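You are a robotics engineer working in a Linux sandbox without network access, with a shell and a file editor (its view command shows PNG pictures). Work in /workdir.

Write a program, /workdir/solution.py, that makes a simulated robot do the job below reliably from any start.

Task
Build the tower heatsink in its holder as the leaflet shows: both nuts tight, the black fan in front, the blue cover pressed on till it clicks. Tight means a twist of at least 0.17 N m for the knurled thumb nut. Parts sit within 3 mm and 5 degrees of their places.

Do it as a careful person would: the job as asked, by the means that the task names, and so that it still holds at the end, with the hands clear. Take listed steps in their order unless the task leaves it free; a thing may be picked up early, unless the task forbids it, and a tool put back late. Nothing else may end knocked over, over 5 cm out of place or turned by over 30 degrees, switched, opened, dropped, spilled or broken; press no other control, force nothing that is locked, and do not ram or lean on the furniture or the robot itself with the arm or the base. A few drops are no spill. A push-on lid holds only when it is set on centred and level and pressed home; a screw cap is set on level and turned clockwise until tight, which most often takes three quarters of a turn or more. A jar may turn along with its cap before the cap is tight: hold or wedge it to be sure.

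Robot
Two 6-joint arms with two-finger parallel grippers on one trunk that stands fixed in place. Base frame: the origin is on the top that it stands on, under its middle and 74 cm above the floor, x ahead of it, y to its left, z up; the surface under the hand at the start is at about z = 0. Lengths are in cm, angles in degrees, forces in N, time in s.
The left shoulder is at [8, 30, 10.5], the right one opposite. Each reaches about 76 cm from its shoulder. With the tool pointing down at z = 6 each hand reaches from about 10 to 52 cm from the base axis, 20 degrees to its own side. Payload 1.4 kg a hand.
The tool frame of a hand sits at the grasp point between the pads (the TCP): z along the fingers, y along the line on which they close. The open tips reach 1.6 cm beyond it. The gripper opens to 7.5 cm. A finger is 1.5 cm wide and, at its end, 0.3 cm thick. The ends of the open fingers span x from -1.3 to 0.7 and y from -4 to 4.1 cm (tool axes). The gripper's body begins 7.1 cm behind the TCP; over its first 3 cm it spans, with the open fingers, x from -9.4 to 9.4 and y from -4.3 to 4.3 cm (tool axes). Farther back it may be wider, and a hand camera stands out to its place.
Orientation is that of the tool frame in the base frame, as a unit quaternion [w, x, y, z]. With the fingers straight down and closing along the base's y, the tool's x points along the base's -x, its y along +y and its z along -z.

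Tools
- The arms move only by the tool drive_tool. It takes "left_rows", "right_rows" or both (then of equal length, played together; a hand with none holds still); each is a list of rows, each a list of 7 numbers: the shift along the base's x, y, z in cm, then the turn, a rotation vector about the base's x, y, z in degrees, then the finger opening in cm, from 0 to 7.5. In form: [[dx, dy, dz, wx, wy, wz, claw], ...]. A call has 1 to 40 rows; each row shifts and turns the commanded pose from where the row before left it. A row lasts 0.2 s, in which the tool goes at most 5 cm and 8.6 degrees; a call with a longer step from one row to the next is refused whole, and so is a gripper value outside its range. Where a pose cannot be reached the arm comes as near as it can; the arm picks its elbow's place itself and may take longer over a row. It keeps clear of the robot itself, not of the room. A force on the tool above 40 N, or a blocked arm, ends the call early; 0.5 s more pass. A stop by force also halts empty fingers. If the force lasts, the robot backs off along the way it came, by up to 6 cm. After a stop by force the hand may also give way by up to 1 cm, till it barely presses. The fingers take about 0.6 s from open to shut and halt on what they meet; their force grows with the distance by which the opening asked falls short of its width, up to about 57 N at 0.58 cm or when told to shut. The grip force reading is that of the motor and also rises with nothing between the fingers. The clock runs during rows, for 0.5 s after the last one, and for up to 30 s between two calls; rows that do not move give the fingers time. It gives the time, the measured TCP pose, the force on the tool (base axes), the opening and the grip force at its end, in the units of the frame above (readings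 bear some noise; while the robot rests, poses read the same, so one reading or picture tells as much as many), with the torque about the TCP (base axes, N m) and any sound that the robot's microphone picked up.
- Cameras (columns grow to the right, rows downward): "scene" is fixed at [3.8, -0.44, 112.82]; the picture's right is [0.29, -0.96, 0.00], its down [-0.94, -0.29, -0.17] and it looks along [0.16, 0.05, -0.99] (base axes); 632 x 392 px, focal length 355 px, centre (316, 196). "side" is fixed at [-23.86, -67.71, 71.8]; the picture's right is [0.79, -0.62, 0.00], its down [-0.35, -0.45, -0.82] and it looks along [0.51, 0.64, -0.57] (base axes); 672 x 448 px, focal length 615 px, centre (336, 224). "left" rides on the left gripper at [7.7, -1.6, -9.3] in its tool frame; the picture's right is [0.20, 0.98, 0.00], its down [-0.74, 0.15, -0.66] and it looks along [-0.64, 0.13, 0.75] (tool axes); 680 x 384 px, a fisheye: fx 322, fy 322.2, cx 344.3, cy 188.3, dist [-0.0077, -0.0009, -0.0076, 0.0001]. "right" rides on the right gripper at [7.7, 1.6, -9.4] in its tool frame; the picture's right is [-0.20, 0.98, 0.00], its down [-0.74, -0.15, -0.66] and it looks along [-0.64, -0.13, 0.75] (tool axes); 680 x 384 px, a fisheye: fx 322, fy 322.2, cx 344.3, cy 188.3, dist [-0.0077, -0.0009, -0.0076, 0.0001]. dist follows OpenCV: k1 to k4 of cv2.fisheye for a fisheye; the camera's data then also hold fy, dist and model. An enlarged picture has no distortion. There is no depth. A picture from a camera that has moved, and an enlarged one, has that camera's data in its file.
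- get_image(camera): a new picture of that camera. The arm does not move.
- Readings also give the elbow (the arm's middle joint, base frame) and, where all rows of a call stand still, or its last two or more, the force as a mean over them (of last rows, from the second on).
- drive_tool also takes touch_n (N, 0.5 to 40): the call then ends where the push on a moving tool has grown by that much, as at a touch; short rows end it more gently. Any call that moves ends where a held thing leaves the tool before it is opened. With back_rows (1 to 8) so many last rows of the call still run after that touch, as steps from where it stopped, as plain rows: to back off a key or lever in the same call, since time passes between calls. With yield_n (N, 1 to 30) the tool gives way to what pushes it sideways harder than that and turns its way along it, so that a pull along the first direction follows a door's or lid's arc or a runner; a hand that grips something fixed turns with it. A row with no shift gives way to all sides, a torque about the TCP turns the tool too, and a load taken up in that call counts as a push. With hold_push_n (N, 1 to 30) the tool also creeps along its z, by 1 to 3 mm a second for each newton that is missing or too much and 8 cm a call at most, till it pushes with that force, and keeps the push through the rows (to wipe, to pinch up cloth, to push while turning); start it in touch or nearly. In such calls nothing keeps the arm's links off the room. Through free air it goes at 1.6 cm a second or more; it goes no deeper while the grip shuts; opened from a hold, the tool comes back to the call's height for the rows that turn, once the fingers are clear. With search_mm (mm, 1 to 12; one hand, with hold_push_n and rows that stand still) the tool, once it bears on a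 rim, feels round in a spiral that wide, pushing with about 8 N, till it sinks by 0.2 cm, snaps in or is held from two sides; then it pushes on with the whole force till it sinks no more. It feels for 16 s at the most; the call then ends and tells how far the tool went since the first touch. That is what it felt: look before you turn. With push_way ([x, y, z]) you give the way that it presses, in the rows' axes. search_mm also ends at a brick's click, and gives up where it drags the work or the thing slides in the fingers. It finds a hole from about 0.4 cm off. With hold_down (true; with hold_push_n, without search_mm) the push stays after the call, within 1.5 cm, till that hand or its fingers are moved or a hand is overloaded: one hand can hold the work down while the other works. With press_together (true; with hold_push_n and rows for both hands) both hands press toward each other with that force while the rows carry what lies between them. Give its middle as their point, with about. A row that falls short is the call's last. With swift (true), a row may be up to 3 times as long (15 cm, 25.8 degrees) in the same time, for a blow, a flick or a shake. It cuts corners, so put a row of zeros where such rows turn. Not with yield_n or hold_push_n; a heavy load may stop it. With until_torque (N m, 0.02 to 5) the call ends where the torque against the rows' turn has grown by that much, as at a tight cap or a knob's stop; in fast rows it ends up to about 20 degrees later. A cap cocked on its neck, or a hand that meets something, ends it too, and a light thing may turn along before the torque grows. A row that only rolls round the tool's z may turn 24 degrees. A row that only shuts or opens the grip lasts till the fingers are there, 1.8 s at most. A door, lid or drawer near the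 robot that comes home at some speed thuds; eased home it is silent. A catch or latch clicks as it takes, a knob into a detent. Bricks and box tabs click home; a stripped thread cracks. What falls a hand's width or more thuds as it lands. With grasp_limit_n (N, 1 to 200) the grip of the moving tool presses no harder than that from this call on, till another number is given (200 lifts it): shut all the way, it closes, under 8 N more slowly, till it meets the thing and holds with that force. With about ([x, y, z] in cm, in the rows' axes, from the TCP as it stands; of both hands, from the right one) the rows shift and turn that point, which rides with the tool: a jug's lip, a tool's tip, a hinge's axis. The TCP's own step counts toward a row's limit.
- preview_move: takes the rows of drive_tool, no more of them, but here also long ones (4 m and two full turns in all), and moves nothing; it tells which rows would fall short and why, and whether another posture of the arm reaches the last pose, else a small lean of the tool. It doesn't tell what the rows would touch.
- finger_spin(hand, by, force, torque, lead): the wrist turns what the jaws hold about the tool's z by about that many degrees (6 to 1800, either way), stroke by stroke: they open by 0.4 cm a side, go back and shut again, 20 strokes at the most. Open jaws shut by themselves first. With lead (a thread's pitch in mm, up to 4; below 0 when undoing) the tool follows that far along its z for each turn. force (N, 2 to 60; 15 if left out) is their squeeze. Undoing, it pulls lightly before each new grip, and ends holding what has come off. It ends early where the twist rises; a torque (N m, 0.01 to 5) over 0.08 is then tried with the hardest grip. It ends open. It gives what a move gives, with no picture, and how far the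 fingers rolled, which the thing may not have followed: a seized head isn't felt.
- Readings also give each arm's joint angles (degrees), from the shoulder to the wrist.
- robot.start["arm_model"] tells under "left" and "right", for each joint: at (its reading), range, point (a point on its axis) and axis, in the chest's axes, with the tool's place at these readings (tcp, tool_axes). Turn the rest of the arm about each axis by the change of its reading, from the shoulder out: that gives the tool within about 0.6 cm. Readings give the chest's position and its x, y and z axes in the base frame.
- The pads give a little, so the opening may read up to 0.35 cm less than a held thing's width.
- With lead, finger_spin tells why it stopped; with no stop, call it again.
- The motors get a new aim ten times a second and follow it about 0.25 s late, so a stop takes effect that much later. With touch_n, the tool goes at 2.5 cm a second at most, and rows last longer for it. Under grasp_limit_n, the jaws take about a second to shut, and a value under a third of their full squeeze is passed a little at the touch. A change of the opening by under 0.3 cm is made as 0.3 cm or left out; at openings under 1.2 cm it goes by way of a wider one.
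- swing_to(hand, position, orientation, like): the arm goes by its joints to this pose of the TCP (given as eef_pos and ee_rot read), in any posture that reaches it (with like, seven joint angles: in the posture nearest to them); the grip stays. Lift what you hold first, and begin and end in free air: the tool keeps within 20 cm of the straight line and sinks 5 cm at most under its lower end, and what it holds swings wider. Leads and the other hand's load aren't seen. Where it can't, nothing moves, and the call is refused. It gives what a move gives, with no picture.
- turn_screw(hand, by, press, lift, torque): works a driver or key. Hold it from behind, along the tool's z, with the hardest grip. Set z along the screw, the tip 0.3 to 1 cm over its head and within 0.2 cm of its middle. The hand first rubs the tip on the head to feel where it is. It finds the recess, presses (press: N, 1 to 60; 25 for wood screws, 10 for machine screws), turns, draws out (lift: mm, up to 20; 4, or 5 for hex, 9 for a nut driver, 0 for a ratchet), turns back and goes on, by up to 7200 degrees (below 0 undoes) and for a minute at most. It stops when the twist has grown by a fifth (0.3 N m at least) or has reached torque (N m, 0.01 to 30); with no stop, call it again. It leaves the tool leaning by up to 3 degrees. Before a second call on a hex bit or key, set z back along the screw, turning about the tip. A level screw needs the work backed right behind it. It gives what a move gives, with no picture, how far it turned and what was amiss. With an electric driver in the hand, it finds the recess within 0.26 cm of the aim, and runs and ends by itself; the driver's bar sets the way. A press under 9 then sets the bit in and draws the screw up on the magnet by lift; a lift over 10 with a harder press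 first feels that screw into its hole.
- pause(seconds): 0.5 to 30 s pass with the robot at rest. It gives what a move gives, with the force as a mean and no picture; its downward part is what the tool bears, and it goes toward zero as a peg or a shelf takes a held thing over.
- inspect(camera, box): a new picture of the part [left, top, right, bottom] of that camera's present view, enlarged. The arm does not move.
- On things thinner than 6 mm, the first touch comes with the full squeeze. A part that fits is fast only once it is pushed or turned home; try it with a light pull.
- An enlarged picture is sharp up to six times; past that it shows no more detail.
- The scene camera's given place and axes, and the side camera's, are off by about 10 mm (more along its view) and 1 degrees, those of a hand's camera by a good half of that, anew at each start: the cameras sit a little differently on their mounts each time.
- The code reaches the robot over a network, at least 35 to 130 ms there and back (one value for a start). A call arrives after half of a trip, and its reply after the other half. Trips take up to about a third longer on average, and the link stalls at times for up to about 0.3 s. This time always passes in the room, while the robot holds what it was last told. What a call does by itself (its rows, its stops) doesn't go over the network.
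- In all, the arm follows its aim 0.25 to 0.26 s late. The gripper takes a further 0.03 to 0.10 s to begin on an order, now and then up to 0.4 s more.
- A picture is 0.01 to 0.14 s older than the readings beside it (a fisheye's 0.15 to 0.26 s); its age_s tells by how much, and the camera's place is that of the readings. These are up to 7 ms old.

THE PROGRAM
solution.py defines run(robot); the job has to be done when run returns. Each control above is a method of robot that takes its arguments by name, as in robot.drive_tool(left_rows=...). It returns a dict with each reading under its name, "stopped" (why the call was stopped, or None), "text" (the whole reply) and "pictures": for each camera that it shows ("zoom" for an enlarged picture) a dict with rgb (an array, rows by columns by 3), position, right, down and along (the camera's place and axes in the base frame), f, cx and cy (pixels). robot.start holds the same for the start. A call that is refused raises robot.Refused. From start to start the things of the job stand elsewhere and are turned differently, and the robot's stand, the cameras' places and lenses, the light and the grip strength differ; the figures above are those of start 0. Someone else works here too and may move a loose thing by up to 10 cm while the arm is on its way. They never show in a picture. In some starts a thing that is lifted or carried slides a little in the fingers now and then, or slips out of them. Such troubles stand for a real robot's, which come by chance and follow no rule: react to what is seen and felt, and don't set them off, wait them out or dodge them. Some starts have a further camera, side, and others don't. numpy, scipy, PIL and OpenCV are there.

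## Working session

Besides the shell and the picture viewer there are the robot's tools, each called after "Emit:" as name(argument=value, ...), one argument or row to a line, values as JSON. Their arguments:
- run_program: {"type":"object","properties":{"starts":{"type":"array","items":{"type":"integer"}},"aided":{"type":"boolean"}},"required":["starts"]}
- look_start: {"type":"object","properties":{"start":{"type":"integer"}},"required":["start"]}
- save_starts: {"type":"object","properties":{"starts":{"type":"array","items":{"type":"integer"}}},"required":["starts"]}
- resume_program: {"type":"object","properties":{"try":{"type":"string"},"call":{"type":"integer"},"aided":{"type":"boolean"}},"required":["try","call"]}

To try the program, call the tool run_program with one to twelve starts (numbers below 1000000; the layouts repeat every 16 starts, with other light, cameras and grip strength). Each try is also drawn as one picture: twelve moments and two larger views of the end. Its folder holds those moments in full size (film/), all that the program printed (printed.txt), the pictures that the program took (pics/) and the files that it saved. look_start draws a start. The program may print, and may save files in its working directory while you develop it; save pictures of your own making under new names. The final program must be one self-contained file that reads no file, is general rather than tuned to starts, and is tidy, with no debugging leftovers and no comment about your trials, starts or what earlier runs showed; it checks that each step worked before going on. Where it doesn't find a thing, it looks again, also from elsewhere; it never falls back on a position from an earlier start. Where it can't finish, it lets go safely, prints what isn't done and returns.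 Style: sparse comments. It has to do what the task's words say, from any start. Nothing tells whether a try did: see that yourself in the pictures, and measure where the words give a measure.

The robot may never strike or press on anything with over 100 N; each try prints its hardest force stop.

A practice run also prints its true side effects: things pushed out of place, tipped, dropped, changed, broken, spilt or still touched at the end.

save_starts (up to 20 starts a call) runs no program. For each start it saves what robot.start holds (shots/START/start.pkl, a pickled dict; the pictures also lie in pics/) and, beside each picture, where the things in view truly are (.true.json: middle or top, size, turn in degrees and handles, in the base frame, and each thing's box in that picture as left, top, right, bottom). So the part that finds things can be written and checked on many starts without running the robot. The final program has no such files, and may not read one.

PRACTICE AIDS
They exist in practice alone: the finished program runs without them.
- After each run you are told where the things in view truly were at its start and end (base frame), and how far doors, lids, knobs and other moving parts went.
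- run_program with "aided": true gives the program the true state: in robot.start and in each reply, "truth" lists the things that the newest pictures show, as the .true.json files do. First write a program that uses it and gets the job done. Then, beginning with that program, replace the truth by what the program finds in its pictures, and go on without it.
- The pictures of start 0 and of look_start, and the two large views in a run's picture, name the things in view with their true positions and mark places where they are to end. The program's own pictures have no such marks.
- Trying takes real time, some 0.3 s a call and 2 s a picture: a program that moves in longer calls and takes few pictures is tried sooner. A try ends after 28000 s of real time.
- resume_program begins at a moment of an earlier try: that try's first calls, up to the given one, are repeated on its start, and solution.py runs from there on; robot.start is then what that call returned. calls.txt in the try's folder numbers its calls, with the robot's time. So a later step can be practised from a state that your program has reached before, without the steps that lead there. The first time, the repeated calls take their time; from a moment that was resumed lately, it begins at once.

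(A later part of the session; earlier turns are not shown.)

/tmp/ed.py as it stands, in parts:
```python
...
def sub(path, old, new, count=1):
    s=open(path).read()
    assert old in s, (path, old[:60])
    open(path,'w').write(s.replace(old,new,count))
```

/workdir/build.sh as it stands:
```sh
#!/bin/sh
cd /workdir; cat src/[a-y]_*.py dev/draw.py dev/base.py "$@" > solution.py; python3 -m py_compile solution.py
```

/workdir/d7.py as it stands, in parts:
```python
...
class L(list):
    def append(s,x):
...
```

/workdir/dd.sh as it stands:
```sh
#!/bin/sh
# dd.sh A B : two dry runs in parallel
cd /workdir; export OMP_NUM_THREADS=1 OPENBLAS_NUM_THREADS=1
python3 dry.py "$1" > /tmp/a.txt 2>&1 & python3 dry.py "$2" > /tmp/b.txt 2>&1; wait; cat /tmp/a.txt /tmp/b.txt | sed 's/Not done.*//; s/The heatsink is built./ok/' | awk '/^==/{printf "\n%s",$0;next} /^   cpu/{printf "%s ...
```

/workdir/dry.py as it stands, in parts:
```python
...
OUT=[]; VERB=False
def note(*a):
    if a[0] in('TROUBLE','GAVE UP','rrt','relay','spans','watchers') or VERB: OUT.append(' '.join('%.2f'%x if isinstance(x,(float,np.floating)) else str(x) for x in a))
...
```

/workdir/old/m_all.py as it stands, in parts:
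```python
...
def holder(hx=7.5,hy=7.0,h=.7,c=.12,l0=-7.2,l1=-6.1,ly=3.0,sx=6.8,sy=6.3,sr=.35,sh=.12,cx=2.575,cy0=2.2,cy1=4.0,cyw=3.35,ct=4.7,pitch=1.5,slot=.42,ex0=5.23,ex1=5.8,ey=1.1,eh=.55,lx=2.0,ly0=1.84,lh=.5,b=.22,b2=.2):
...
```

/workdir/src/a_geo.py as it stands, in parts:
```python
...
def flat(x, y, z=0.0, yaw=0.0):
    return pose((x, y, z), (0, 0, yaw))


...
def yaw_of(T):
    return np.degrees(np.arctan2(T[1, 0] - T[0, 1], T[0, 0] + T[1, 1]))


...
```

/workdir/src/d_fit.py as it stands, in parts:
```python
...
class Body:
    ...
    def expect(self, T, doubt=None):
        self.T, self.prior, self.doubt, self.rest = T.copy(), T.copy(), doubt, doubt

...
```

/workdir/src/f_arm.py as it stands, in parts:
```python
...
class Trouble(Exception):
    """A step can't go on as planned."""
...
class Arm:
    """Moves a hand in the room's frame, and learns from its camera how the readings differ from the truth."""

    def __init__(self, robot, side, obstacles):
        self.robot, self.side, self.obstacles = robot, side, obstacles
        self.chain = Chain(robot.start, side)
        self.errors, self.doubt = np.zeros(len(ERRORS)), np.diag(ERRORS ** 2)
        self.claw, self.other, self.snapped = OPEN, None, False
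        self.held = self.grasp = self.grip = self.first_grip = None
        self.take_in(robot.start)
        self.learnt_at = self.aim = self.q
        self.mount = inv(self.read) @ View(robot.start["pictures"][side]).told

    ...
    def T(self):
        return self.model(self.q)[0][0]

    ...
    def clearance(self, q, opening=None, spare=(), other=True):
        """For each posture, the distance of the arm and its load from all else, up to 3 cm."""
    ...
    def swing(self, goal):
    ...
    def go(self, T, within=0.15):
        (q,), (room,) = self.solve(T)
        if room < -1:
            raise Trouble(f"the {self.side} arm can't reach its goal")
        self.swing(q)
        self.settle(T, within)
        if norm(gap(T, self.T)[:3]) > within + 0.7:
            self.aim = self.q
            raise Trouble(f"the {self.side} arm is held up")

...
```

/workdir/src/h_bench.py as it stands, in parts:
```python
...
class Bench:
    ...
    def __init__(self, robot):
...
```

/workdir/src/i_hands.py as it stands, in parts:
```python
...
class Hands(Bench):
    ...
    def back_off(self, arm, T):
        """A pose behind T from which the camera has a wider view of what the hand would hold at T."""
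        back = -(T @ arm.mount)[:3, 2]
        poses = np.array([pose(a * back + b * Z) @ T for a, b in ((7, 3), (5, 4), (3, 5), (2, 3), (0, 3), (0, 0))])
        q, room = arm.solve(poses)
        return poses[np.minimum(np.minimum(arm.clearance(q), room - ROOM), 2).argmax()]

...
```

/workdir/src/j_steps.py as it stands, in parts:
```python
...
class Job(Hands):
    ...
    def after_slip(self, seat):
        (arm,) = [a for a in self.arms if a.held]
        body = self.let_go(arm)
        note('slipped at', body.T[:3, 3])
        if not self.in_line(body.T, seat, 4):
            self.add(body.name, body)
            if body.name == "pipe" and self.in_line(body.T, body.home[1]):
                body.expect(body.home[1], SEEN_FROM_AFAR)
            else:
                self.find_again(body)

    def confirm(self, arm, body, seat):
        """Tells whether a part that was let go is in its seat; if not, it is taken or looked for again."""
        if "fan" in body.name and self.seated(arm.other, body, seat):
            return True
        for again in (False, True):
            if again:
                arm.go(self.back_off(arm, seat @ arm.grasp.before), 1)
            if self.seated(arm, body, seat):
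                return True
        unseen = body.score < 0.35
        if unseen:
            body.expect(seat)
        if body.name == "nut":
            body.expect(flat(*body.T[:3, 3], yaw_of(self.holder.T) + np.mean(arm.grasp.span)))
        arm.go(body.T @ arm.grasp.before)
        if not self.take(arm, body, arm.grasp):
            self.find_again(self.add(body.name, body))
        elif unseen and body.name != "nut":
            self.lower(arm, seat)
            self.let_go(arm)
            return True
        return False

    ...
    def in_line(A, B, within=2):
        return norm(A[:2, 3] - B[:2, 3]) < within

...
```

```bash
cd /workdir; cat src/h_bench.py; cat ed.py; cat sum.sh; cat lg.sh
```

```text
# ---------------------------------------------------------------- the bench and what stands on it

PARKED = np.r_[-90.0, FOLDED, 90, 0]
BENCH = (6, -70), (74, 58)
# Spans in x, from the holder, and in z.
BACK_WALL, SHELF = ((34.5, 60), (0, 90)), ((19, 60), (39, 90))
LOOSE = ("cover", "base", "nut", "pack", "bar", "black fan", "white fan")
SURE = 0.1
SEEN_FROM_AFAR, LEANING = spread((0.6, 0.6, 0, 0, 0, 2)), spread((0.5, 0.5, 0.7, 7, 7, 4))


def make_robot_stand(margin):
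    s = Shape(2.0)
    s.rod((0, 0, 0), (0, 0, 3.3), 4.1 + 0.4 * margin)
    s.rod((0, 0, 3), (0, 0, 8), 3.8)
    s.rod((0, 0, 5), (-16, 0, 58), 2.6)
    for side in SIDES:
        s.box((2.3, 8.6 + 0.3 * margin), (side * (22.1 - 0.7 * margin), side * 40), (0, 1.2))
        s.rod((6, side * 30, 0), (6, side * 30, 13 + margin), 4.5 + margin)
    return s.done()


class Bench:
    """Knows where things are, and finds them again."""

    def __init__(self, robot):
        self.robot = robot
        self.top = Body(make_block((-60, 90), (-90, 90), (-9, -0.5)), np.eye(4))
        self.things, self.built, self.walls = [], [], [self.top]
        self.stand = Body(make_robot_stand(3), np.eye(4))
        self.arms = self.left, self.right = [Arm(robot, side, self.obstacles) for side in ("left", "right")]
        self.left.other, self.right.other = self.right, self.left
        self.scene_fix, self.table = np.eye(4), None

    def obstacles(self):
        return [*self.things, *self.built, *self.walls, self.stand]

    def screen_off(self, view, arms):
        """Marks what the robot itself hides in a view."""
        own = [(make_robot_stand(0), self.stand.T), *((arm.outline(), np.eye(4)) for arm in arms)]
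        view.screens = view.screens + [(shape, inv(view.camera.T) @ T) for shape, T in own]
        return view

    def named(self, name):
        return [b for b in self.things if b.name == name]

    def add(self, name, body, doubt=SEEN_FROM_AFAR):
        body.name, body.kind, body.tried = name, getattr(body, "kind", KINDS[name]), []
        body.expect(body.T, doubt)
        self.things.append(body)
        return body

    def park(self, arm):
        """Tells whether the arm had to move."""
        out = norm(arm.q - PARKED) > 10
        if out:
            arm.swing(PARKED)
        return out

    def overview(self, low=BENCH[0], high=BENCH[1]):
        wide = View(self.robot.get_image(camera="scene")["pictures"]["scene"])
        views = [wide]
        for x, y in tiles(low, high, 45):
            middle = carry(inv(self.scene_fix), (x, y, 0))
            half = np.minimum(wide.pixels(middle) * 26 * wide.size / wide.size[1], wide.size / 2)
            u = np.clip(wide.project(middle), half, wide.size - half)
            box = [int(v) for v in (*(u - half), *(u + half))]
            views.append(View(self.robot.inspect(camera="scene", box=box)["pictures"]["zoom"]))
        view = from_above(views, np.subtract(low, 6), np.add(high, 6))
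        view.camera.expect(self.scene_fix @ view.told)
        return self.screen_off(view, self.arms)

    def stand_back(self):
        for arm in self.arms:
            arm.line(tool_at(arm.T[:3, 3] + [-1, 0, 8], yaw_of(arm.T @ tool_at((0, 0, 0))), 22), 2)
            folded = np.r_[arm.q[0], PARKED[1:]]
            if arm.follow(np.vstack([arm.between(arm.aim, folded, 3.8), arm.between(folded, PARKED, 3.8)])):
                raise Trouble(f"the {arm.side} arm can't get out of the view")

    def find_fixtures(self, view):
        """Tells whether the holder, the leaflet behind it and the rack are in sight; cartons may stand to the sides."""
        self.table, self.things = table_hue(view), []
        for holder in search(view, [KINDS["holder"]], *BENCH, self.table):
            self.add("holder", holder, ON_TABLE)
            for name, low, high in (("leaflet", (8, -25), (35, 25)), ("carton", (-5, 35), (24, 64)),
                                    ("carton", (-5, -64), (24, -35))):
                for body in sweep(view, KINDS[name], holder.T[:2, 3] + low, holder.T[:2, 3] + high, self.table):
                    self.add(name, body, ON_TABLE)
        racks = search(view, [KINDS["rack"]], *BENCH, self.table, self.things, 3)
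        for rack in racks:
            pipes = carry(rack.T, lattice((-RACK_PITCH, RACK_PITCH), (-1.5, 1.5), RACK_PLATE + 2 * PIPE_R, 3))
            rack.score += view.sample(paint(view, "copper", self.table), view.project(pipes)).mean()
        if racks:
            self.add("rack", max(racks, key=lambda b: b.score), ON_TABLE)
        return all(self.named(name) for name in ("holder", "leaflet", "rack"))

    def survey(self):
        view = next(filter(self.find_fixtures, (self.overview() for _ in range(3))), None)
        if not view:
            raise Lost("the holder, the leaflet or the rack isn't in sight")
        for name in LOOSE:
            kind = KINDS[name]
            for body in search(view, [kind], *BENCH, self.table, self.things, kind.count):
                if body.score > kind.least + SURE:
                    self.add(name, body, ON_TABLE)
        note('survey', *['%s %.2f' % (b.name, b.score) for b in self.things])
        view.camera.expect(view.told, spread((0.3, 0.3, 2, 0.7, 0.7, 0.1)))
        fit([view], self.things, 0.5)
        self.scene_fix = view.camera.T @ inv(view.told)
        for body in self.things:
            body.expect(body.T, SEEN_FROM_AFAR)
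        (self.holder,) = self.named("holder")
        self.holder.expect(self.holder.T)
        self.things.remove(self.holder)
        self.built.append(self.holder)
        for x, z in (BACK_WALL, SHELF):
            self.walls.append(Body(make_block(x, (-90, 90), z), flat(self.holder.T[0, 3], 0)))
        for rack in self.named("rack"):
            for x in (-RACK_PITCH, 0, RACK_PITCH):
                self.add("pipe", Body(SHAPES["pipe"], rack.T @ pose((x, 0, RACK_PLATE))))

    def viewpoints(self, arm, target, distance, yaws, pitches, lowest=15):
        """Tool poses from which the arm's camera looks at a point, with their postures and how free these are."""
        bearing = np.degrees(np.arctan2(*(target - arm.chain.points[0])[1::-1]))
        T = np.array([tool_at(target, bearing + yaw, pitch) for yaw in yaws for pitch in pitches])
        T = T @ pose(-arm.mount[:3, 3] - distance * arm.mount[:3, 2])
        T[:, 2, 3] = np.maximum(T[:, 2, 3], lowest)
        q, room = arm.solve(T)
        free = np.minimum(arm.clearance(q), room / 2)
        return T[free > 2.5], q[free > 2.5]

    def calibrate(self, arm):
        """Teaches an arm its errors from views of the holder that differ as much as they can."""
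        mounted, good, target = arm.fit_mount(), 0, carry(self.holder.T, (0, 0, 1))
        yaws, pitches = range(-60, 61, 15), range(-15, 40, 10)
        q = np.vstack([self.viewpoints(arm, target, far, yaws, pitches)[1] for far in (22, 30)])
        apart = np.full(len(q), np.inf)
        for k in range(min(len(q), 10)):
            goal = q[apart.argmax() if k else norm(q - q.mean(0)).argmin()]
            apart = np.minimum(apart, norm(q - goal))
            arm.swing(goal)
            mounted = mounted or arm.fit_mount()
            good += mounted and self.fix(arm, arm.look()) > 0.3
            if good == 5:
                return
        if good < 3:
            raise Trouble(f"the {arm.side} camera doesn't make out the holder")

    def fix(self, arm, views):
        """Places a hand's camera by the holder and what is built in it; returns the agreement."""
        camera = views[0].camera
        A = lever(self.holder.T[:3, 3] - camera.T[:3, 3])[:3]
        blur = np.sqrt(np.trace(A @ camera.doubt @ A.T))
        if blur > 0.45:
            found = hunt(views[0], KINDS["holder"], self.holder.T, 2 * blur + 1, self.table)
            if not found:
                snap('nofix', views, self.built)
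                return 0.0
            camera.T = self.holder.T @ inv(found[0].T) @ camera.T
            fit(views, self.built, 1.0, self.things)
        fit(views, self.built, 0.3, self.things)
        share = agreement(views, self.holder, self.built + self.things)
        note('fix', arm.side, blur, share, gap(camera.T, camera.prior))
        snap('fix', views, self.built)
        if share > 0.3:
            arm.learn(camera)
            self.stand.T = pose([*self.right.errors[9:11], 0])
        return share

    def find(self, name):
        """Looks for one more thing of a kind: from above, then all over the bench with the hands' cameras."""
        kind, known = KINDS[name], self.things + self.built
        beneath = [b for b in known if b.name not in ("leaflet", "carton")
                   and not any({KINDS[b.name].colour, kind.colour} <= colours for colours in ALIKE)]

        def views():
            yield self.overview(), *BENCH
            if any([self.park(arm) for arm in self.arms]):
                yield self.overview(), *BENCH
            for arm, rows in ((self.right, (-35, -15)), (self.left, (25, 5))):
                for point in [np.array([x, y, 0]) for y in rows for x in (52, 33, 14)]:
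                    q = self.viewpoints(arm, point, 30, range(-45, 46, 15), range(-20, 41, 10))[1]
                    if len(q):
                        self.park(arm.other)
                        arm.swing(q[norm(q - q.mean(0)).argmin()])
                        yield self.screen_off(arm.look()[0], [arm.other]), point[:2] - 16, point[:2] + 16

        doubted = []
        for view, low, high in views():
            for _ in range(3):
                found = search(view, RESTS[name], low, high, self.table, known + doubted, 1, beneath)
                note('find', name, *[(b.score, b.T[:2, 3]) for b in found])
                if not found:
                    break
                self.examine(self.add(name, found[0]))
                if found[0].score > kind.least + SURE:
                    return found[0]
                doubted.append(self.things.pop())
        if not any(b.score > kind.least - SURE for b in doubted):
            raise Lost(f"the {name} is nowhere to be seen")
        return self.add(name, max(doubted, key=lambda b: b.score))

    def find_again(self, body):
        self.things.remove(body)
        found = self.find(body.name)
        self.things[self.things.index(found)] = body
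        vars(body).update(vars(found))

    def around(self, body, reach=22):
        return [b for b in self.things + self.built if b is not body and norm(b.T[:3, 3] - body.T[:3, 3]) < reach]

    def examine(self, body):
        """Looks closely, from two sides, at how a part lies that may have fallen over or may lean on something."""
        middle, others, views, found = body.middle(), self.around(body), [], []
        arm, T, q = max(((a, *self.viewpoints(a, middle, 22, range(-90, 91, 15), range(-30, 31, 10)))
                         for a in self.arms), key=lambda v: len(v[1]))
        if not len(q):
            return
        eyes = (T @ arm.mount)[:, :3, 3]
        first = eyes[:, 2].argmax()
        self.park(arm.other)
        for k in (first, abs(norm(eyes - eyes[first]) - 16).argmin()):
            arm.swing(q[k])
            views += arm.look()
        views[0].camera.doubt = None
        floor = carry(body.T, body.shape.corners)[:, 2].min()
        radius = 1.5 + 0.2 * norm(body.shape.high - body.shape.low)
        for kind in RESTS[body.name]:
            T = flat(*middle[:2], floor if floor < 1 else 0) @ kind.rest
            for best in hunt(views[0], kind, T, radius, self.table, None, others)[:2]:
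                for yaw in range(0, kind.period, 90) or (0,):
                    guess = copy.copy(best)
                    guess.expect(swivelled(best.T, best.middle(), yaw * Z), kind.doubt)
                    found += [self.try_out(views, guess, others)]
        for guess in sorted(found, key=lambda b: -b.score)[:3]:
            guess = copy.copy(guess)
            A = lever(guess.T[:3, 3] - guess.middle())
            guess.expect(guess.T, A @ LEANING @ A.T)
            found += [self.try_out(views, guess, others, widely=True)]
        best = max(found, key=lambda b: b.score, default=None)
        note('examine', body.name, *['%d:%.2f' % (RESTS[body.name].index(b.kind), b.score) for b in sorted(found, key=lambda b: -b.score)[:8]])
        body.score = best.score if best else 0
        if body.score > 0.35:
            body.kind = best.kind
            body.expect(best.T, SEEN_FROM_AFAR)
        snap('examine', views, [body], others)

    def try_out(self, views, guess, others, widely=False):
        for view in views:
            view.camera.T = view.camera.prior
        if widely:
            fit_widely(views, guess, guess, others, 0.5)
        else:
            fit(views, [guess], 0.5, others)
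        guess.score = rating(views, guess, self.table, others) - 0.04 * widely
        return guess

    def study(self, arm, body):
        """Measures a loose thing from where the hand stands; tells whether it is there."""
        views, kind, others = arm.look(), body.kind, self.around(body)
        turns = len(kind.yaws) > 1
        found = hunt(views[0], kind, body.T, 1.6, self.table, (-8, 0, 8) if turns else None, others)[:1]
        score = found[0].score if found else 0
        if kind.count and score < 0.7:
            found = [b for b in hunt(views[0], kind, body.T, 11, self.table, None, others)
                     if b.score > max(score + 0.05, 0.5) and not any(overlap(b, c) for c in others)] or found
        note('study', body.name, score, *[x for b in found for x in (b.score, gap(b.T, body.T))])
        coloured = found and found[0].score > 0.42
        if coloured and norm(gap(found[0].T, body.T) * [1, 1, 1, 0, 0, 0.2]) > 2:
            body.expect(found[0].T, kind.doubt)
        elif not turns:
            body.expect(body.T, kind.doubt / 25)
        if coloured:
            body.T = found[0].T
        fit(views, [body], 0.3, others)
        # In glare the colour may be missing, but then the lines have to agree all the better.
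        if not coloured and agreement(views, body, others) < 0.6:
            body.T = body.prior
            snap('lost', views, [body], others)
            return False
        snap('study', views, [body], others)
        arm.learn(views[0].camera)
        seen = arm.T @ arm.mount @ inv(views[0].camera.T) @ body.T
        body.expect(nudge(body.prior, gap(seen, body.prior) * [1, 1, 0, 0, 0, 1]), SEEN_FROM_AFAR)
        return True
import re
def sub(path, old, new, count=1):
    s=open(path).read()
    assert old in s, (path, old[:60])
    open(path,'w').write(s.replace(old,new,count))
#!/bin/sh
# sum.sh RUNNO : one block per start
cd /workdir; for r in runs/$1_*; do echo "== $r $(cat $r/printed.txt | tail -3 | cut -c1-150) | $(grep CHECKPOINT $r/log.txt | grep step | sed 's/.*t=\([0-9]*\).*/\1/' | tr '\n' ' ')"; grep -E "^[0-9]+ +(TROUBLE|STOP|HEARD|SLID|slipped|find|GAVE${2:+|$2})" $r/log.txt | sed 's/np.float64//g; s/array//g; s/\(\.[0-9][0-9]\)[0-9]*/\1/g; s/  */ /g; s/\b0\./\./g; s/stopped in row [0-9]* //; s/: the force on the tool passed its limit at//; s/(the readings.*//' | cut -c1-70 | tr '\n' ';' | cut -c1-${W:-900}; echo; done
#!/bin/sh
# lg.sh PATTERN [N] [RUN]
cd /workdir; R=$(ls -d runs/${3:-}* | tail -1); grep -E "^[0-9]+ +($1)" $R/log.txt | tail -${2:-60} | sed 's/  */ /g; s/\[ /[/g; s/ \]/]/g; s/\b0\./\./g' | cut -c1-${W:-150}
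```

```bash
cd /workdir; ls runs | tail -8; W=170 ./lg.sh "." 60 053_start34 | tail -70
```

```text
051_start0
052_start0
053_start27
053_start31
053_start33
053_start34
053_start39
053_start45
169 grasp miss [-.02 .04 -.23 -.46 .47 -.25]
170 width 4.29 4.40
172 grip bar .62 [-.01 .02 .05 -.15 -.04 .11] .62 [-.01 .02 .06 -.29 -.17 .05]
172 rrt 0 2.20
175 lower [-.01 .05 .04 .38 .15 -.03] [-1. .8 -1.5]
178 study bar .73 .73 [-.06 -.03 . -. . .22]
182 study bar .76 .76 [.01 .11 . -. -. .45]
184 study bar .65 .65 [.14 -.05 . -. -. -.12]
186 grasp miss [-.08 -.01 -.09 -.18 -.35 -.06]
187 width 2.70 2.80
189 grip bar .45 [.06 -.03 -.04 -.08 .24 -.63] .48 [.08 -.03 -.1 -.17 .83 -.79]
189 CHECKPOINT held5 t=325 real=286 cpu=39 rss=302
189 rrt 0 2.20
192 grip bar .58 [.07 -.03 -.1 -.07 .58 -.85] .58 [.08 -.03 -.11 -.08 .68 -.85]
192 fix right .23 .64 [-.01 -.05 -.15 .01 -.4 .02]
192 align [-.07 -.01 .04 -.06 -.19 -.52] 
199 grip bar .51 [.07 -.03 -.09 -.11 .47 -.84] .53 [.08 -.02 -.1 -.17 .58 -.82]
199 fix right .15 .49 [.06 . -.11 -.16 -.24 .12]
199 align [-.11 .01 .23 .24 .11 -.33] 
202 feed [. . 1.2] [.04 -.05 -.47 -.01 -.12 .22] [1.03 .79 -.14]
203 lower [.01 -.07 -.06 .1 -.12 .18] [1.06 .39 4.99]
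207 seated bar .58 .58 [.01 -.04 -.02 .02 -.03 .2] 
207 CHECKPOINT step05 t=354 real=316 cpu=43 rss=302
207 spans [114. 182.] [118. 180.] [124. 180.]
207 rrt 3 2.20
210 study nut .81 .81 [-.1 -. -. . . .]
212 study nut .75 .75 [-.08 .06 . . -. -.]
214 grasp miss [-.03 -. .02 .2 -.08 -.31]
215 width 1.95 2.16
217 grip nut .58 [.02 -.01 -. -.02 -.11 -.01] .59 [.02 -.01 -.02 -.27 -.99 -.11]
217 CHECKPOINT held6 t=373 real=331 cpu=45 rss=302
218 STOP stopped in row 5 (right hand): the held thing left the tool; the commanded pose is now the measured one
218 TROUBLE the nut slipped out of the fingers
220 slipped at [25.66 -4.51 6.29]
222 seated nut .20 .20 [.07 -.07 -.04 .19 .16 .] 
224 STOP stopped in row 12 (right hand): the force on the tool passed its limit at 40 N (the readings are from after the stop); the commanded pose is now the m
224 TROUBLE the right arm met something on its way
226 seated nut .09 .26 [-.33 .27 .19 3.5 1.32 -.] 
226 rrt 5 1.22
227 STOP stopped in row 17 (right hand): the force on the tool passed its limit at 44 N (the readings are from after the stop); the commanded pose is now the m
227 TROUBLE the right arm met something on its way
229 seated nut .17 .17 [-.14 -. -.05 -.11 -.99 .] 
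229 rrt 3 1.22
235 STOP stopped in row 3 (right hand): the force on the tool passed its limit at 47 N (the readings are from after the stop); the commanded pose is now the me
235 TROUBLE the right arm is held up
237 seated nut .03 .19 [-.57 -.37 -.24 2.08 -.53 -.] 
237 rrt 5 1.22
244 STOP stopped in row 2 (right hand): the force on the tool passed its limit at 46 N (the readings are from after the stop); the commanded pose is now the me
244 TROUBLE the right arm is held up
246 seated nut .04 .24 [-.43 -.25 .76 .07 -2.29 .01] 
249 STOP stopped in row 2 (right hand): the force on the tool passed its limit at 44 N (the readings are from after the stop); the commanded pose is now the me
249 TROUBLE the right arm is held up
251 seated nut .03 .21 [-.42 -.37 -.15 1.66 -3.39 .] 
252 STOP stopped in row 13 (right hand): the force on the tool passed its limit at 41 N (the readings are from after the stop); the commanded pose is now the m
252 TROUBLE the right arm met something on its way
254 seated nut .04 .22 [-.52 -.45 .93 -6.71 -1.94 .] 
257 STOP stopped in row 2 (right hand): the force on the tool passed its limit at 46 N (the readings are from after the stop); the commanded pose is now the me
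257 TROUBLE the right arm is held up
257 GAVE UP the right arm is held up
257 rrt 38 1.22
```

```bash
cd /workdir; rm -rf old/src_053; cp -r src old/src_053; python3 - <<'E'
exec(open('/workdir/ed.py').read())
sub('src/j_steps.py',"if not self.in_line(body.T, seat, 4):","if not self.in_line(body.T, seat, 1.5):")
sub('src/j_steps.py',"""        for again in (False, True):
            if again:
                arm.go(self.back_off(arm, seat @ arm.grasp.before), 1)
""","""        turn = flat(0, 0, 0, np.mean(arm.grasp.span))
        for again in (False, True):
            if again:
                arm.go(self.back_off(arm, seat @ turn @ arm.grasp.before), 1)
""")
sub('src/j_steps.py',"""            body.expect(flat(*body.T[:3, 3], yaw_of(self.holder.T) + np.mean(arm.grasp.span)))
""","""            body.expect(flat(*body.T[:3, 3], yaw_of(seat)) @ turn)
""")
sub('src/f_arm.py',"""    def __init__(self, robot, side, obstacles):
        self.robot, self.side, self.obstacles = robot, side, obstacles
""","""    def __init__(self, robot, side, obstacles, stand):
        self.robot, self.side, self.obstacles, self.stand = robot, side, obstacles, stand
""")
sub('src/f_arm.py',"""            raise Trouble(f"the {self.side} arm can't reach its goal")
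        self.swing(q)
""","""            raise Trouble(f"the {self.side} arm can't reach its goal")
        note('goal', self.clearance(q, spare=[self.stand], other=False)[0])
        if self.clearance(q, spare=[self.stand], other=False)[0] < -0.6:
            raise Trouble(f"the {self.side} arm has no room at its goal")
        self.swing(q)
""")
sub('src/h_bench.py',"[Arm(robot, side, self.obstacles) for side","[Arm(robot, side, self.obstacles, self.stand) for side")
E
cat dry.py; grep -n "Arm(" *.py dev/*.py | head
```

```text
exec(open('/workdir/off.py').read())
import json
LAY=pickle.load(open('/workdir/layouts.pkl','rb'))
START=pickle.load(open('/workdir/shots/0/start.pkl','rb'))
class Rob:
    start=START; Refused=KeyError
NM={'copper base block':'base','clamp bar':'bar','fin pack':'pack','slide-on fan':'fan','knurled thumb nut':'nut','top cover':'cover'}
OUT=[]; VERB=False
def note(*a):
    if a[0] in('TROUBLE','GAVE UP','rrt','relay','spans','watchers') or VERB: OUT.append(' '.join('%.2f'%x if isinstance(x,(float,np.floating)) else str(x) for x in a))
G['note']=note; G['keep']=G['snap']=lambda *a:None; G['truly']=lambda *a:''
def follow(s,q,claws=None,**o):
    q=np.array(q); j=s.job; T=s.chain.forward(np.vstack([s.aim,q]))[0]; d=gap(T[1:],T[:-1])
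    if norm(d[:,:3]).max()>5 or norm(d[:,3:]).max()>8.6: OUT.append('ROW TOO LONG %.1f %.1f'%(norm(d[:,:3]).max(),norm(d[:,3:]).max()))
    if s.chain.room(q).min()<0: OUT.append('LIMIT %s %.1f'%(j.doing,s.chain.room(q).min()))
    P=np.vstack([s.between(a,b,.5) for a,b in zip([s.aim,*q],q)]); j.rows+=len(q)+4
    caller=[f.function for f in __import__('inspect').stack()[1:5]]
    free='travel' in caller
    held=s.held
    if not free: s.held=None
    c=s.clearance(P,None if claws is None else 3.0,spare=[] if free else [j.top,held,j.target]+[j.holder]*(j.doing=='base')+[b for b in j.built[1:] if b.name in('base','bar')]); s.held=held
    if c.min()<0.15:
        s.held=held if free else None
        OUT.append('TIGHT %s %s %.2f %s'%(j.doing,'/'.join(caller[:3]),c.min(),[(n,float(d),k) for n,d,k,*_ in why(s,P[c.argmin()]) if d<.3 and k<-2][:3])); s.held=held
    s.q=s.aim=q[-1]
def jaws(s,o,**k): s.claw=o; s.opening=o if o else s.job.width
def allows(s,q,o):
    P,r=s.balls(q,o); g=s.job.stand.gaps(P[:,:-2],r[:-2])[0]; g[-7]+=1.6
    return g.min()>-0.3
Arm.follow=follow; Arm.jaws=jaws; Arm.allows=allows
class Dry(Job):
    rows=0; doing=''; target=None; width=0
    def prepare(s):
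        for a in s.arms: a.job=s; a.q=a.aim=PARKED; a.errors[:6]=s.rng.normal(size=6)*[1,.7,.7,2,2,2]; a.errors[9:11]=s.rng.normal(size=2)*.8
        H=s.H; s.holder=Body(SHAPES['holder'],flat(*H,0,0)); s.holder.name='holder'; s.built.append(s.holder)
        back=flat(H[0],0)
        s.walls += [Body(make_block(x, (-90, 90), z), back) for x, z in (((34.5, 60), (0, 90)), ((19, 60), (39, 90)))]
        s.add('rack',Body(SHAPES['rack'],flat(H[0]+7.4,H[1]+29)))
        for x in (-4,0,4): s.add('pipe',Body(SHAPES['pipe'],flat(H[0]+7.4+x,H[1]+29,.7)))
        for y in (54,-49): s.add('carton',Body(SHAPES['carton'],flat(H[0]+11,H[1]+y)))
        s.add('leaflet',Body(SHAPES['leaflet'],flat(H[0]+s.leaf[0],H[1]+s.leaf[1])))
        for n,T in s.parts: s.add(n,Body(KINDS[n].shape,T))
    def study(s,*a): return True
    def check_grip(s,*a): pass
    def examine(s,*a): pass
    def sight(s,*a): return 1
    watch=sight
    def seated(s,*a): return True
    def take(s,arm,body,g):
        s.width=g.width; s.target=body; return Job.take(s,arm,body,g)
    def install(s,name,*a):
        s.doing=name; return Job.install(s,name,*a)
    def press_cover(s):
        s.right.snapped=True; s.target=s.built[-1]; Job.press_cover(s)
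Arm.look=lambda s:None
_f=Arm.follow
def f2(s,q,claws=None,**o):
    _f(s,q,claws,**o)
    if o.get('until_torque') or claws is not None or s.job.doing=='nut': s.torque=np.array([0,0,1.]) if claws is None or len(claws)==len(q) and claws[-2] else np.zeros(3)
    return 'stop' if o.get('until_torque') else None
Arm.follow=f2
def layout(k):
    th=LAY[k%16]; H=np.array([32,-5.5]) if [t for t in th if 'pipe' in t['name']][0]['centre'][1]>21 else np.array([37,-10.5])
    parts=[]; fans=['black fan','white fan']
    for t in th:
        n=NM.get(t['name'])
        if n: parts.append((fans.pop(0) if n=='fan' else n,flat(*t['centre'][:2],0,t['yaw']-90)))
    lf=[t for t in th if 'leaflet' in t['name']]
    leaf=(lf[0]['centre'][0]-9.6-H[0],lf[0]['centre'][1]-H[1]) if lf else {0:(16.6,2.3),2:(16.9,6.5),4:(16.2,4.1),5:(15.1,16.3)}.get(k%16,(15,1))
    return H,parts,leaf
def scramble(k,rng):
    H,parts,leaf=layout(k); out=[]
    fixed=[Body(SHAPES['holder'],flat(*H)),Body(SHAPES['rack'],flat(H[0]+7.4,H[1]+29)),Body(SHAPES['leaflet'],flat(H[0]+leaf[0],H[1]+leaf[1])),Body(make_robot_stand(0),np.eye(4))]+[Body(SHAPES['carton'],flat(H[0]+11,H[1]+y)) for y in (54,-49)]
    for i,(n,_) in enumerate(parts):
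        for _ in range(999):
            H2,p2,_=layout(rng.integers(16))
            if H2[0]!=H[0]: continue
            T=[T for m,T in p2 if m==n]; T=T[rng.integers(len(T))]; T=flat(*(T[:2,3]+rng.normal(size=2)*1.5),0,rng.uniform(0,360))
            b=Body(KINDS[n].shape,T)
            if all(c.shape.distance(carry(inv(c.T)@T,b.shape.skin),3).min()>1.5 for c in fixed) and not(T[0,3]>H[0]+leaf[0]-2 and abs(T[1,3]-H[1]-leaf[1])<24): break
        fixed.append(b); out.append((n,T))
    return H,out,leaf
def dry(k):
    OUT.clear(); j=Dry(Rob()); j.rng=np.random.default_rng(k); j.H,j.parts,j.leaf=layout(k) if k<100 else scramble(k,j.rng); t=time.time()
    print('==',k,end=' '); j.build(); return j,time.time()-t
if __name__=='__main__':
    pat=os.environ.get('PAT','TROUBLE|GAVE|TIGHT|LIMIT|ROW')
    for k in eval(sys.argv[1]):
        j,t=dry(k); import re
        print('   cpu %.0f rows %d relays %s spans %s'%(t,j.rows,[o.split()[1] for o in OUT if o.startswith('relay')],[int(max(np.ptp(eval('[%s]'%','.join(x.split()))) for x in re.findall(r'\[(.*?)\]',o))) for o in OUT if o.startswith('spans')]))
        print('     rrt',[o[4:] for o in OUT if o.startswith('rrt') and o!='rrt 0 2.20'])
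        for o in list(dict.fromkeys(o for o in OUT if re.match(pat,o)))[:8]: print('    ',o[:170])
        sys.stdout.flush()
d5.py:6:        a=Arm(R,h,None); out=[]
solution.py:1268:        self.arms = self.left, self.right = [Arm(robot, side, self.obstacles) for side in ("left", "right")]
dev/park.py:4:    arms=[Arm(robot,s,lambda:[]) for s in('left','right')]; arms[0].other,arms[1].other=arms[::-1]
```

```bash
cd /workdir; python3 - <<'E'
exec(open('/workdir/ed.py').read())
sub('dry.py',"def note(*a):\n","def note(*a):\n    if a[0]=='goal' and a[1]<0.3: OUT.append('TIGHTGOAL %.2f %s'%(a[1],'/'.join(f.function for f in __import__('inspect').stack()[2:5])))\n")
E
./build.sh dev/t.py; PAT='TROUBLE|GAVE|TIGHTGOAL|LIMIT' ./dd.sh "[0,1,2,3]" "[4,5,101,102]" | grep -v "rrt\|fan f2/line/lower 0.15"
```

```text
== 0 ok   cpu 49 rows 3276 relays ['bar', 'pack', 'white', 'cover'] spans [64, 56]
     TIGHTGOAL 0.28 hover/put/set_pipe
== 1 ok   cpu 52 rows 3254 relays ['base', 'bar', 'black', 'pack', 'white'] spans [52, 56]
     TIGHTGOAL 0.28 hover/put/set_pipe
== 2 ok   cpu 50 rows 3476 relays ['bar', 'pack', 'pack', 'white', 'cover'] spans [68, 68]
     TIGHTGOAL 0.28 hover/put/set_pipe
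== 3 ok   cpu 43 rows 3137 relays ['bar', 'black', 'cover'] spans [54, 56]
     TIGHTGOAL 0.28 hover/put/set_pipe
== 4 ok   cpu 45 rows 3046 relays ['bar', 'pack', 'pack', 'black'] spans [48, 68]
     TIGHTGOAL 0.28 hover/put/set_pipe
== 5 ok   cpu 47 rows 3206 relays ['black', 'bar', 'white'] spans [52, 56]
     TIGHTGOAL 0.28 hover/put/set_pipe
== 101 ok   cpu 48 rows 3055 relays ['bar', 'white', 'black'] spans [54, 40]
     TIGHTGOAL 0.28 hover/put/set_pipe
== 102 ok   cpu 58 rows 3280 relays ['bar', 'nut', 'pack', 'white', 'black'] spans [52, 56]
     TIGHTGOAL 0.28 hover/put/set_pipe
```

Emit:
run_program(
  starts=[34,35,36,37,38,40],
)

```text
start 34: the program ran to its end; ended at 1587 s after 748 calls; force stops 0; side effects: none; picture: runs/054_start34/film.png
truly, at the start (base frame, cm): copper base block middle [25.8, 27.1, 1.6], turned 16.0 degrees; looped heat pipe middle [35.6, 23.5, 7.0], turned -90.0 degrees; looped heat pipe middle [39.4, 23.5, 7.0], turned -90.0 degrees; looped heat pipe middle [43.4, 23.5, 7.0], turned -90.0 degrees; clamp bar middle [49.4, 33.8, 0.9], turned 85.0 degrees; fin pack middle [17.7, -40.2, 1.0], turned -158.0 degrees; fin pack middle [9.2, 0.9, 1.0], turned 80.0 degrees; fin pack middle [41.0, -26.6, 1.0], turned 94.0 degrees; fin pack middle [9.8, -15.2, 1.0], turned 89.0 degrees; slide-on fan middle [30.0, -25.1, 4.2], turned 26.0 degrees; slide-on fan middle [33.2, -35.7, 4.2], turned -74.0 degrees; knurled thumb nut middle [15.4, 9.2, 0.7], turned -71.0 degrees; knurled thumb nut middle [19.0, -0.8, 0.7], turned -61.0 degrees; top cover middle [38.4, 8.2, 0.7], turned -92.0 degrees; carton middle [43.0, 48.5, 4.5], turned 0.0 degrees; carton middle [43.0, -54.5, 4.5], turned 0.0 degrees
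truly, at the end (base frame, cm): copper base block middle [32.0, -5.5, 2.4], turned -91.0 degrees; looped heat pipe middle [33.5, -5.5, 7.6], turned -90.0 degrees; looped heat pipe middle [32.0, -5.5, 7.6], turned -90.0 degrees; looped heat pipe middle [30.5, -5.5, 7.6], turned -90.0 degrees; clamp bar middle [32.0, -5.5, 3.1], turned -91.0 degrees; fin pack middle [32.0, -5.5, 11.8], turned -90.0 degrees; fin pack middle [32.0, -5.5, 7.8], turned 90.0 degrees; fin pack middle [32.0, -5.5, 5.8], turned 90.0 degrees; fin pack middle [32.0, -5.5, 9.8], turned 90.0 degrees; slide-on fan middle [28.7, -5.5, 8.9], turned -90.0 degrees; slide-on fan middle [35.3, -5.6, 8.9], turned 90.0 degrees; knurled thumb nut middle [36.2, -5.6, 3.7], turned -70.0 degrees; knurled thumb nut middle [27.8, -5.4, 3.7], turned -52.0 degrees; top cover middle [32.0, -5.5, 13.5], turned -90.0 degrees; carton middle [43.0, -54.5, 4.5], turned 0.0 degrees; carton middle [43.0, 48.5, 4.5], turned 0.0 degrees
The heatsink is built.

start 35: the program ran to its end; ended at 1464 s after 698 calls; force stops 0; side effects: none; picture: runs/054_start35/film.png
truly, at the start (base frame, cm): copper base block middle [28.2, 19.4, 1.6], turned 58.0 degrees; looped heat pipe middle [40.6, 18.5, 7.0], turned -90.0 degrees; looped heat pipe middle [44.4, 18.5, 7.0], turned -90.0 degrees; looped heat pipe middle [48.4, 18.5, 7.0], turned -90.0 degrees; clamp bar middle [60.1, 26.3, 0.9], turned -110.0 degrees; fin pack middle [18.6, -14.3, 1.0], turned 95.0 degrees; fin pack middle [23.1, -40.1, 1.0], turned -98.0 degrees; fin pack middle [16.2, -1.3, 1.0], turned -49.0 degrees; fin pack middle [36.5, -43.7, 1.0], turned -40.0 degrees; slide-on fan middle [35.1, -26.2, 4.2], turned -116.0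 degrees; slide-on fan middle [44.8, -31.8, 4.2], turned -128.0 degrees; knurled thumb nut middle [25.6, -1.1, 0.7], turned -63.0 degrees; knurled thumb nut middle [33.5, 6.2, 0.7], turned -114.0 degrees; top cover middle [45.5, 1.7, 0.7], turned -105.0 degrees; carton middle [48.0, 43.5, 4.5], turned 0.0 degrees; tower heatsink leaflet middle [62.2, -10.5, 13.3], turned -91.0 degrees
truly, at the end (base frame, cm): copper base block middle [37.0, -10.5, 2.4], turned -91.0 degrees; looped heat pipe middle [38.5, -10.5, 7.6], turned -90.0 degrees; looped heat pipe middle [37.0, -10.5, 7.6], turned -90.0 degrees; looped heat pipe middle [35.5, -10.5, 7.6], turned -90.0 degrees; clamp bar middle [37.1, -10.5, 3.1], turned 90.0 degrees; fin pack middle [37.0, -10.5, 5.8], turned 90.0 degrees; fin pack middle [37.0, -10.5, 9.8], turned 90.0 degrees; fin pack middle [37.0, -10.5, 7.8], turned -90.0 degrees; fin pack middle [37.1, -10.5, 11.8], turned 90.0 degrees; slide-on fan middle [33.7, -10.5, 8.9], turned -90.0 degrees; slide-on fan middle [40.4, -10.5, 8.9], turned 90.0 degrees; knurled thumb nut middle [32.8, -10.5, 3.7], turned -63.0 degrees; knurled thumb nut middle [41.2, -10.6, 3.7], turned -63.0 degrees; top cover middle [37.0, -10.5, 13.5], turned 90.0 degrees; carton middle [48.0, -59.5, 4.5], turned 0.0 degrees
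The heatsink is built.

start 36: the program ran to its end; ended at 1575 s after 778 calls; force stops 0; side effects: none; picture: runs/054_start36/film.png
truly, at the start (base frame, cm): copper base block middle [10.8, -5.9, 1.6], turned 22.0 degrees; looped heat pipe middle [40.6, 18.5, 7.0], turned -90.0 degrees; looped heat pipe middle [44.4, 18.5, 7.0], turned -90.0 degrees; looped heat pipe middle [48.4, 18.5, 7.0], turned -90.0 degrees; clamp bar middle [30.4, 15.5, 0.9], turned 66.0 degrees; fin pack middle [21.8, -10.2, 1.0], turned 40.0 degrees; fin pack middle [25.6, -24.5, 1.0], turned -152.0 degrees; fin pack middle [41.7, -44.2, 1.0], turned 30.0 degrees; fin pack middle [60.5, -41.9, 1.0], turned 159.0 degrees; slide-on fan middle [44.2, -26.0, 4.2], turned -62.0 degrees; slide-on fan middle [35.3, -26.9, 4.2], turned -95.0 degrees; knurled thumb nut middle [30.8, 1.3, 0.7], turned -63.0 degrees; knurled thumb nut middle [25.0, 3.2, 0.7], turned 169.0 degrees; top cover middle [43.5, 6.6, 0.7], turned -63.0 degrees; carton middle [48.0, 43.5, 4.5], turned 0.0 degrees; carton middle [48.0, -59.5, 4.5], turned 0.0 degrees
truly, at the end (base frame, cm): copper base block middle [37.0, -10.5, 2.4], turned 90.0 degrees; looped heat pipe middle [38.5, -10.5, 7.6], turned -90.0 degrees; looped heat pipe middle [37.0, -10.5, 7.6], turned -90.0 degrees; looped heat pipe middle [35.5, -10.5, 7.6], turned -90.0 degrees; clamp bar middle [37.1, -10.5, 3.1], turned -90.0 degrees; fin pack middle [37.0, -10.5, 5.8], turned 90.0 degrees; fin pack middle [37.0, -10.5, 7.8], turned -90.0 degrees; fin pack middle [37.1, -10.5, 9.8], turned -90.0 degrees; fin pack middle [37.0, -10.5, 11.8], turned -90.0 degrees; slide-on fan middle [33.7, -10.5, 8.9], turned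 -90.0 degrees; slide-on fan middle [40.4, -10.5, 8.9], turned 90.0 degrees; knurled thumb nut middle [32.8, -10.5, 3.7], turned -84.0 degrees; knurled thumb nut middle [41.2, -10.5, 3.7], turned 162.0 degrees; top cover middle [37.0, -10.5, 13.5], turned -90.0 degrees; carton middle [48.0, 43.5, 4.5], turned 0.0 degrees
The heatsink is built.

start 37: the program ran to its end; ended at 1698 s after 829 calls; force stops 0; side effects: none; picture: runs/054_start37/film.png
truly, at the start (base frame, cm): copper base block middle [28.4, 21.2, 1.6], turned 15.0 degrees; looped heat pipe middle [40.6, 18.5, 7.0], turned -90.0 degrees; looped heat pipe middle [44.4, 18.5, 7.0], turned -90.0 degrees; looped heat pipe middle [48.4, 18.5, 7.0], turned -90.0 degrees; clamp bar middle [16.1, 10.1, 0.9], turned 136.0 degrees; fin pack middle [33.0, -32.5, 1.0], turned 0.0 degrees; fin pack middle [20.6, -37.5, 1.0], turned 14.0 degrees; fin pack middle [62.2, -35.4, 1.0], turned -54.0 degrees; fin pack middle [35.9, -42.5, 1.0], turned 137.0 degrees; slide-on fan middle [46.7, -15.3, 4.2], turned 67.0 degrees; slide-on fan middle [47.1, -36.1, 4.2], turned -93.0 degrees; knurled thumb nut middle [24.4, 3.7, 0.7], turned -83.0 degrees; knurled thumb nut middle [29.3, 5.9, 0.7], turned -110.0 degrees; top cover middle [40.1, 5.9, 0.7], turned 33.0 degrees; carton middle [48.0, 43.5, 4.5], turned 0.0 degrees; carton middle [48.0, -59.5, 4.5], turned 0.0 degrees
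truly, at the end (base frame, cm): copper base block middle [37.0, -10.5, 2.4], turned -90.0 degrees; looped heat pipe middle [38.5, -10.5, 7.6], turned -90.0 degrees; looped heat pipe middle [37.0, -10.5, 7.6], turned -90.0 degrees; looped heat pipe middle [35.5, -10.5, 7.6], turned -90.0 degrees; clamp bar middle [37.0, -10.5, 3.1], turned -91.0 degrees; fin pack middle [37.0, -10.5, 5.8], turned 90.0 degrees; fin pack middle [37.0, -10.5, 7.8], turned 90.0 degrees; fin pack middle [37.0, -10.5, 11.8], turned 90.0 degrees; fin pack middle [37.0, -10.5, 9.8], turned -90.0 degrees; slide-on fan middle [33.6, -10.5, 8.9], turned -90.0 degrees; slide-on fan middle [40.3, -10.5, 8.9], turned 90.0 degrees; knurled thumb nut middle [41.2, -10.5, 3.7], turned -95.0 degrees; knurled thumb nut middle [32.8, -10.4, 3.7], turned 66.0 degrees; top cover middle [37.0, -10.5, 13.5], turned 90.0 degrees
The heatsink is built.

start 38: the program ran to its end; ended at 1479 s after 699 calls; force stops 0; side effects: none; picture: runs/054_start38/film.png
truly, at the start (base frame, cm): copper base block middle [24.9, -4.5, 1.6], turned -156.0 degrees; looped heat pipe middle [40.6, 18.5, 7.0], turned -90.0 degrees; looped heat pipe middle [44.4, 18.5, 7.0], turned -90.0 degrees; looped heat pipe middle [48.4, 18.5, 7.0], turned -90.0 degrees; clamp bar middle [26.7, 15.5, 0.9], turned -97.0 degrees; fin pack middle [20.5, -32.8, 1.0], turned -55.0 degrees; fin pack middle [23.7, -46.7, 1.0], turned -26.0 degrees; fin pack middle [18.7, -16.4, 1.0], turned -144.0 degrees; fin pack middle [39.2, -41.4, 1.0], turned 161.0 degrees; slide-on fan middle [45.5, -24.5, 4.2], turned -117.0 degrees; slide-on fan middle [53.4, -37.2, 4.2], turned 88.0 degrees; knurled thumb nut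 middle [23.9, 4.3, 0.7], turned -84.0 degrees; knurled thumb nut middle [36.3, 7.2, 0.7], turned -71.0 degrees; top cover middle [47.9, -1.2, 0.7], turned -81.0 degrees; carton middle [48.0, 43.5, 4.5], turned 0.0 degrees; tower heatsink leaflet middle [63.0, -8.1, 13.3], turned -90.0 degrees
truly, at the end (base frame, cm): copper base block middle [37.0, -10.5, 2.4], turned 89.0 degrees; looped heat pipe middle [38.5, -10.5, 7.6], turned -90.0 degrees; looped heat pipe middle [37.0, -10.5, 7.6], turned -90.0 degrees; looped heat pipe middle [35.5, -10.5, 7.6], turned -90.0 degrees; clamp bar middle [37.0, -10.5, 3.1], turned 89.0 degrees; fin pack middle [37.0, -10.5, 7.8], turned 90.0 degrees; fin pack middle [37.0, -10.5, 11.8], turned 90.0 degrees; fin pack middle [37.0, -10.5, 5.8], turned -90.0 degrees; fin pack middle [37.0, -10.5, 9.8], turned -90.0 degrees; slide-on fan middle [33.7, -10.5, 8.9], turned -90.0 degrees; slide-on fan middle [40.3, -10.5, 8.9], turned 90.0 degrees; knurled thumb nut middle [41.2, -10.5, 3.7], turned -74.0 degrees; knurled thumb nut middle [32.8, -10.4, 3.7], turned -91.0 degrees; top cover middle [37.0, -10.5, 13.5], turned -90.0 degrees; carton middle [48.0, -59.5, 4.5], turned 0.0 degrees
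The heatsink is built.

start 40: the program ran to its end; ended at 1619 s after 783 calls; force stops 0; side effects: none; picture: runs/054_start40/film.png
truly, at the start (base frame, cm): copper base block middle [24.1, 18.0, 1.6], turned -114.0 degrees; looped heat pipe middle [40.6, 18.5, 7.0], turned -90.0 degrees; looped heat pipe middle [44.4, 18.5, 7.0], turned -90.0 degrees; looped heat pipe middle [48.4, 18.5, 7.0], turned -90.0 degrees; clamp bar middle [46.6, 28.1, 0.9], turned -85.0 degrees; fin pack middle [22.0, -28.4, 1.0], turned 88.0 degrees; fin pack middle [19.3, -12.2, 1.0], turned -75.0 degrees; fin pack middle [35.7, -25.9, 1.0], turned 80.0 degrees; fin pack middle [34.5, -38.5, 1.0], turned -155.0 degrees; slide-on fan middle [43.7, -26.7, 4.2], turned -76.0 degrees; slide-on fan middle [50.7, -39.4, 4.2], turned -101.0 degrees; knurled thumb nut middle [25.3, 1.3, 0.7], turned -65.0 degrees; knurled thumb nut middle [41.1, -0.3, 0.7], turned -12.0 degrees; top cover middle [41.5, 6.7, 0.7], turned -140.0 degrees; carton middle [48.0, 43.5, 4.5], turned 0.0 degrees; tower heatsink leaflet middle [61.8, -9.8, 13.3], turned -91.0 degrees
truly, at the end (base frame, cm): copper base block middle [37.0, -10.5, 2.4], turned -91.0 degrees; looped heat pipe middle [38.5, -10.5, 7.6], turned -90.0 degrees; looped heat pipe middle [37.0, -10.5, 7.6], turned -90.0 degrees; looped heat pipe middle [35.5, -10.5, 7.6], turned -90.0 degrees; clamp bar middle [37.1, -10.5, 3.1], turned 88.0 degrees; fin pack middle [37.0, -10.5, 9.8], turned 90.0 degrees; fin pack middle [37.0, -10.5, 7.8], turned -90.0 degrees; fin pack middle [37.0, -10.5, 5.8], turned 90.0 degrees; fin pack middle [37.0, -10.5, 11.8], turned -90.0 degrees; slide-on fan middle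 [33.7, -10.5, 8.9], turned -90.0 degrees; slide-on fan middle [40.3, -10.5, 8.9], turned 90.0 degrees; knurled thumb nut middle [41.2, -10.5, 3.7], turned -83.0 degrees; knurled thumb nut middle [32.8, -10.4, 3.7], turned -42.0 degrees; top cover middle [37.0, -10.5, 13.5], turned -90.0 degrees; carton middle [48.0, -59.5, 4.5], turned 0.0 degrees; carton middle [48.0, 43.5, 4.5], turned 0.0 degrees
The heatsink is built.
```

```bash
cd /workdir; ./sum.sh 054; grep -h "goal" runs/054_*/log.txt | awk '{print $3}' | sort -n | head -8 | tr '\n' ' '
```

```text
== runs/054_start34 The heatsink is built. | 79 132 178 225 266 354 664 1000 1046 1111 1198 1241 1314 1480 1562 1581 
528 SLID;632 STOP (right hand): the held thing left the tool; the commanded pos;632 TROUBLE the black fan slipped out of the fingers;634 slipped at [ 24.16 -21.15 6.07];641 find black fan ((.59), ([ 24.85, -23.31]));708 SLID;725 SLID;746 HEARD snap;

== runs/054_start35 The heatsink is built. | 80 127 171 208 252 352 686 1000 1043 1086 1135 1177 1274 1344 1438 1459 
581 SLID;583 SLID;673 SLID;696 HEARD snap;

== runs/054_start36 The heatsink is built. | 81 142 183 234 275 365 700 1020 1094 1162 1238 1280 1345 1458 1547 1570 
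120 SLID;149 SLID;776 HEARD snap;

== runs/054_start37 The heatsink is built. | 78 135 181 233 287 439 842 1238 1283 1340 1392 1445 1549 1621 1674 1692 
726 SLID;827 HEARD snap;

== runs/054_start38 The heatsink is built. | 76 127 176 216 257 319 645 984 1071 1132 1179 1226 1336 1404 1456 1474 
673 SLID;697 HEARD snap;

== runs/054_start40 The heatsink is built. | 84 141 179 228 269 370 817 1165 1208 1251 1290 1334 1432 1540 1592 1614 
672 SLID;781 HEARD snap;

0.10 0.11 0.16 0.16 0.16 0.18 0.18 0.19 
```

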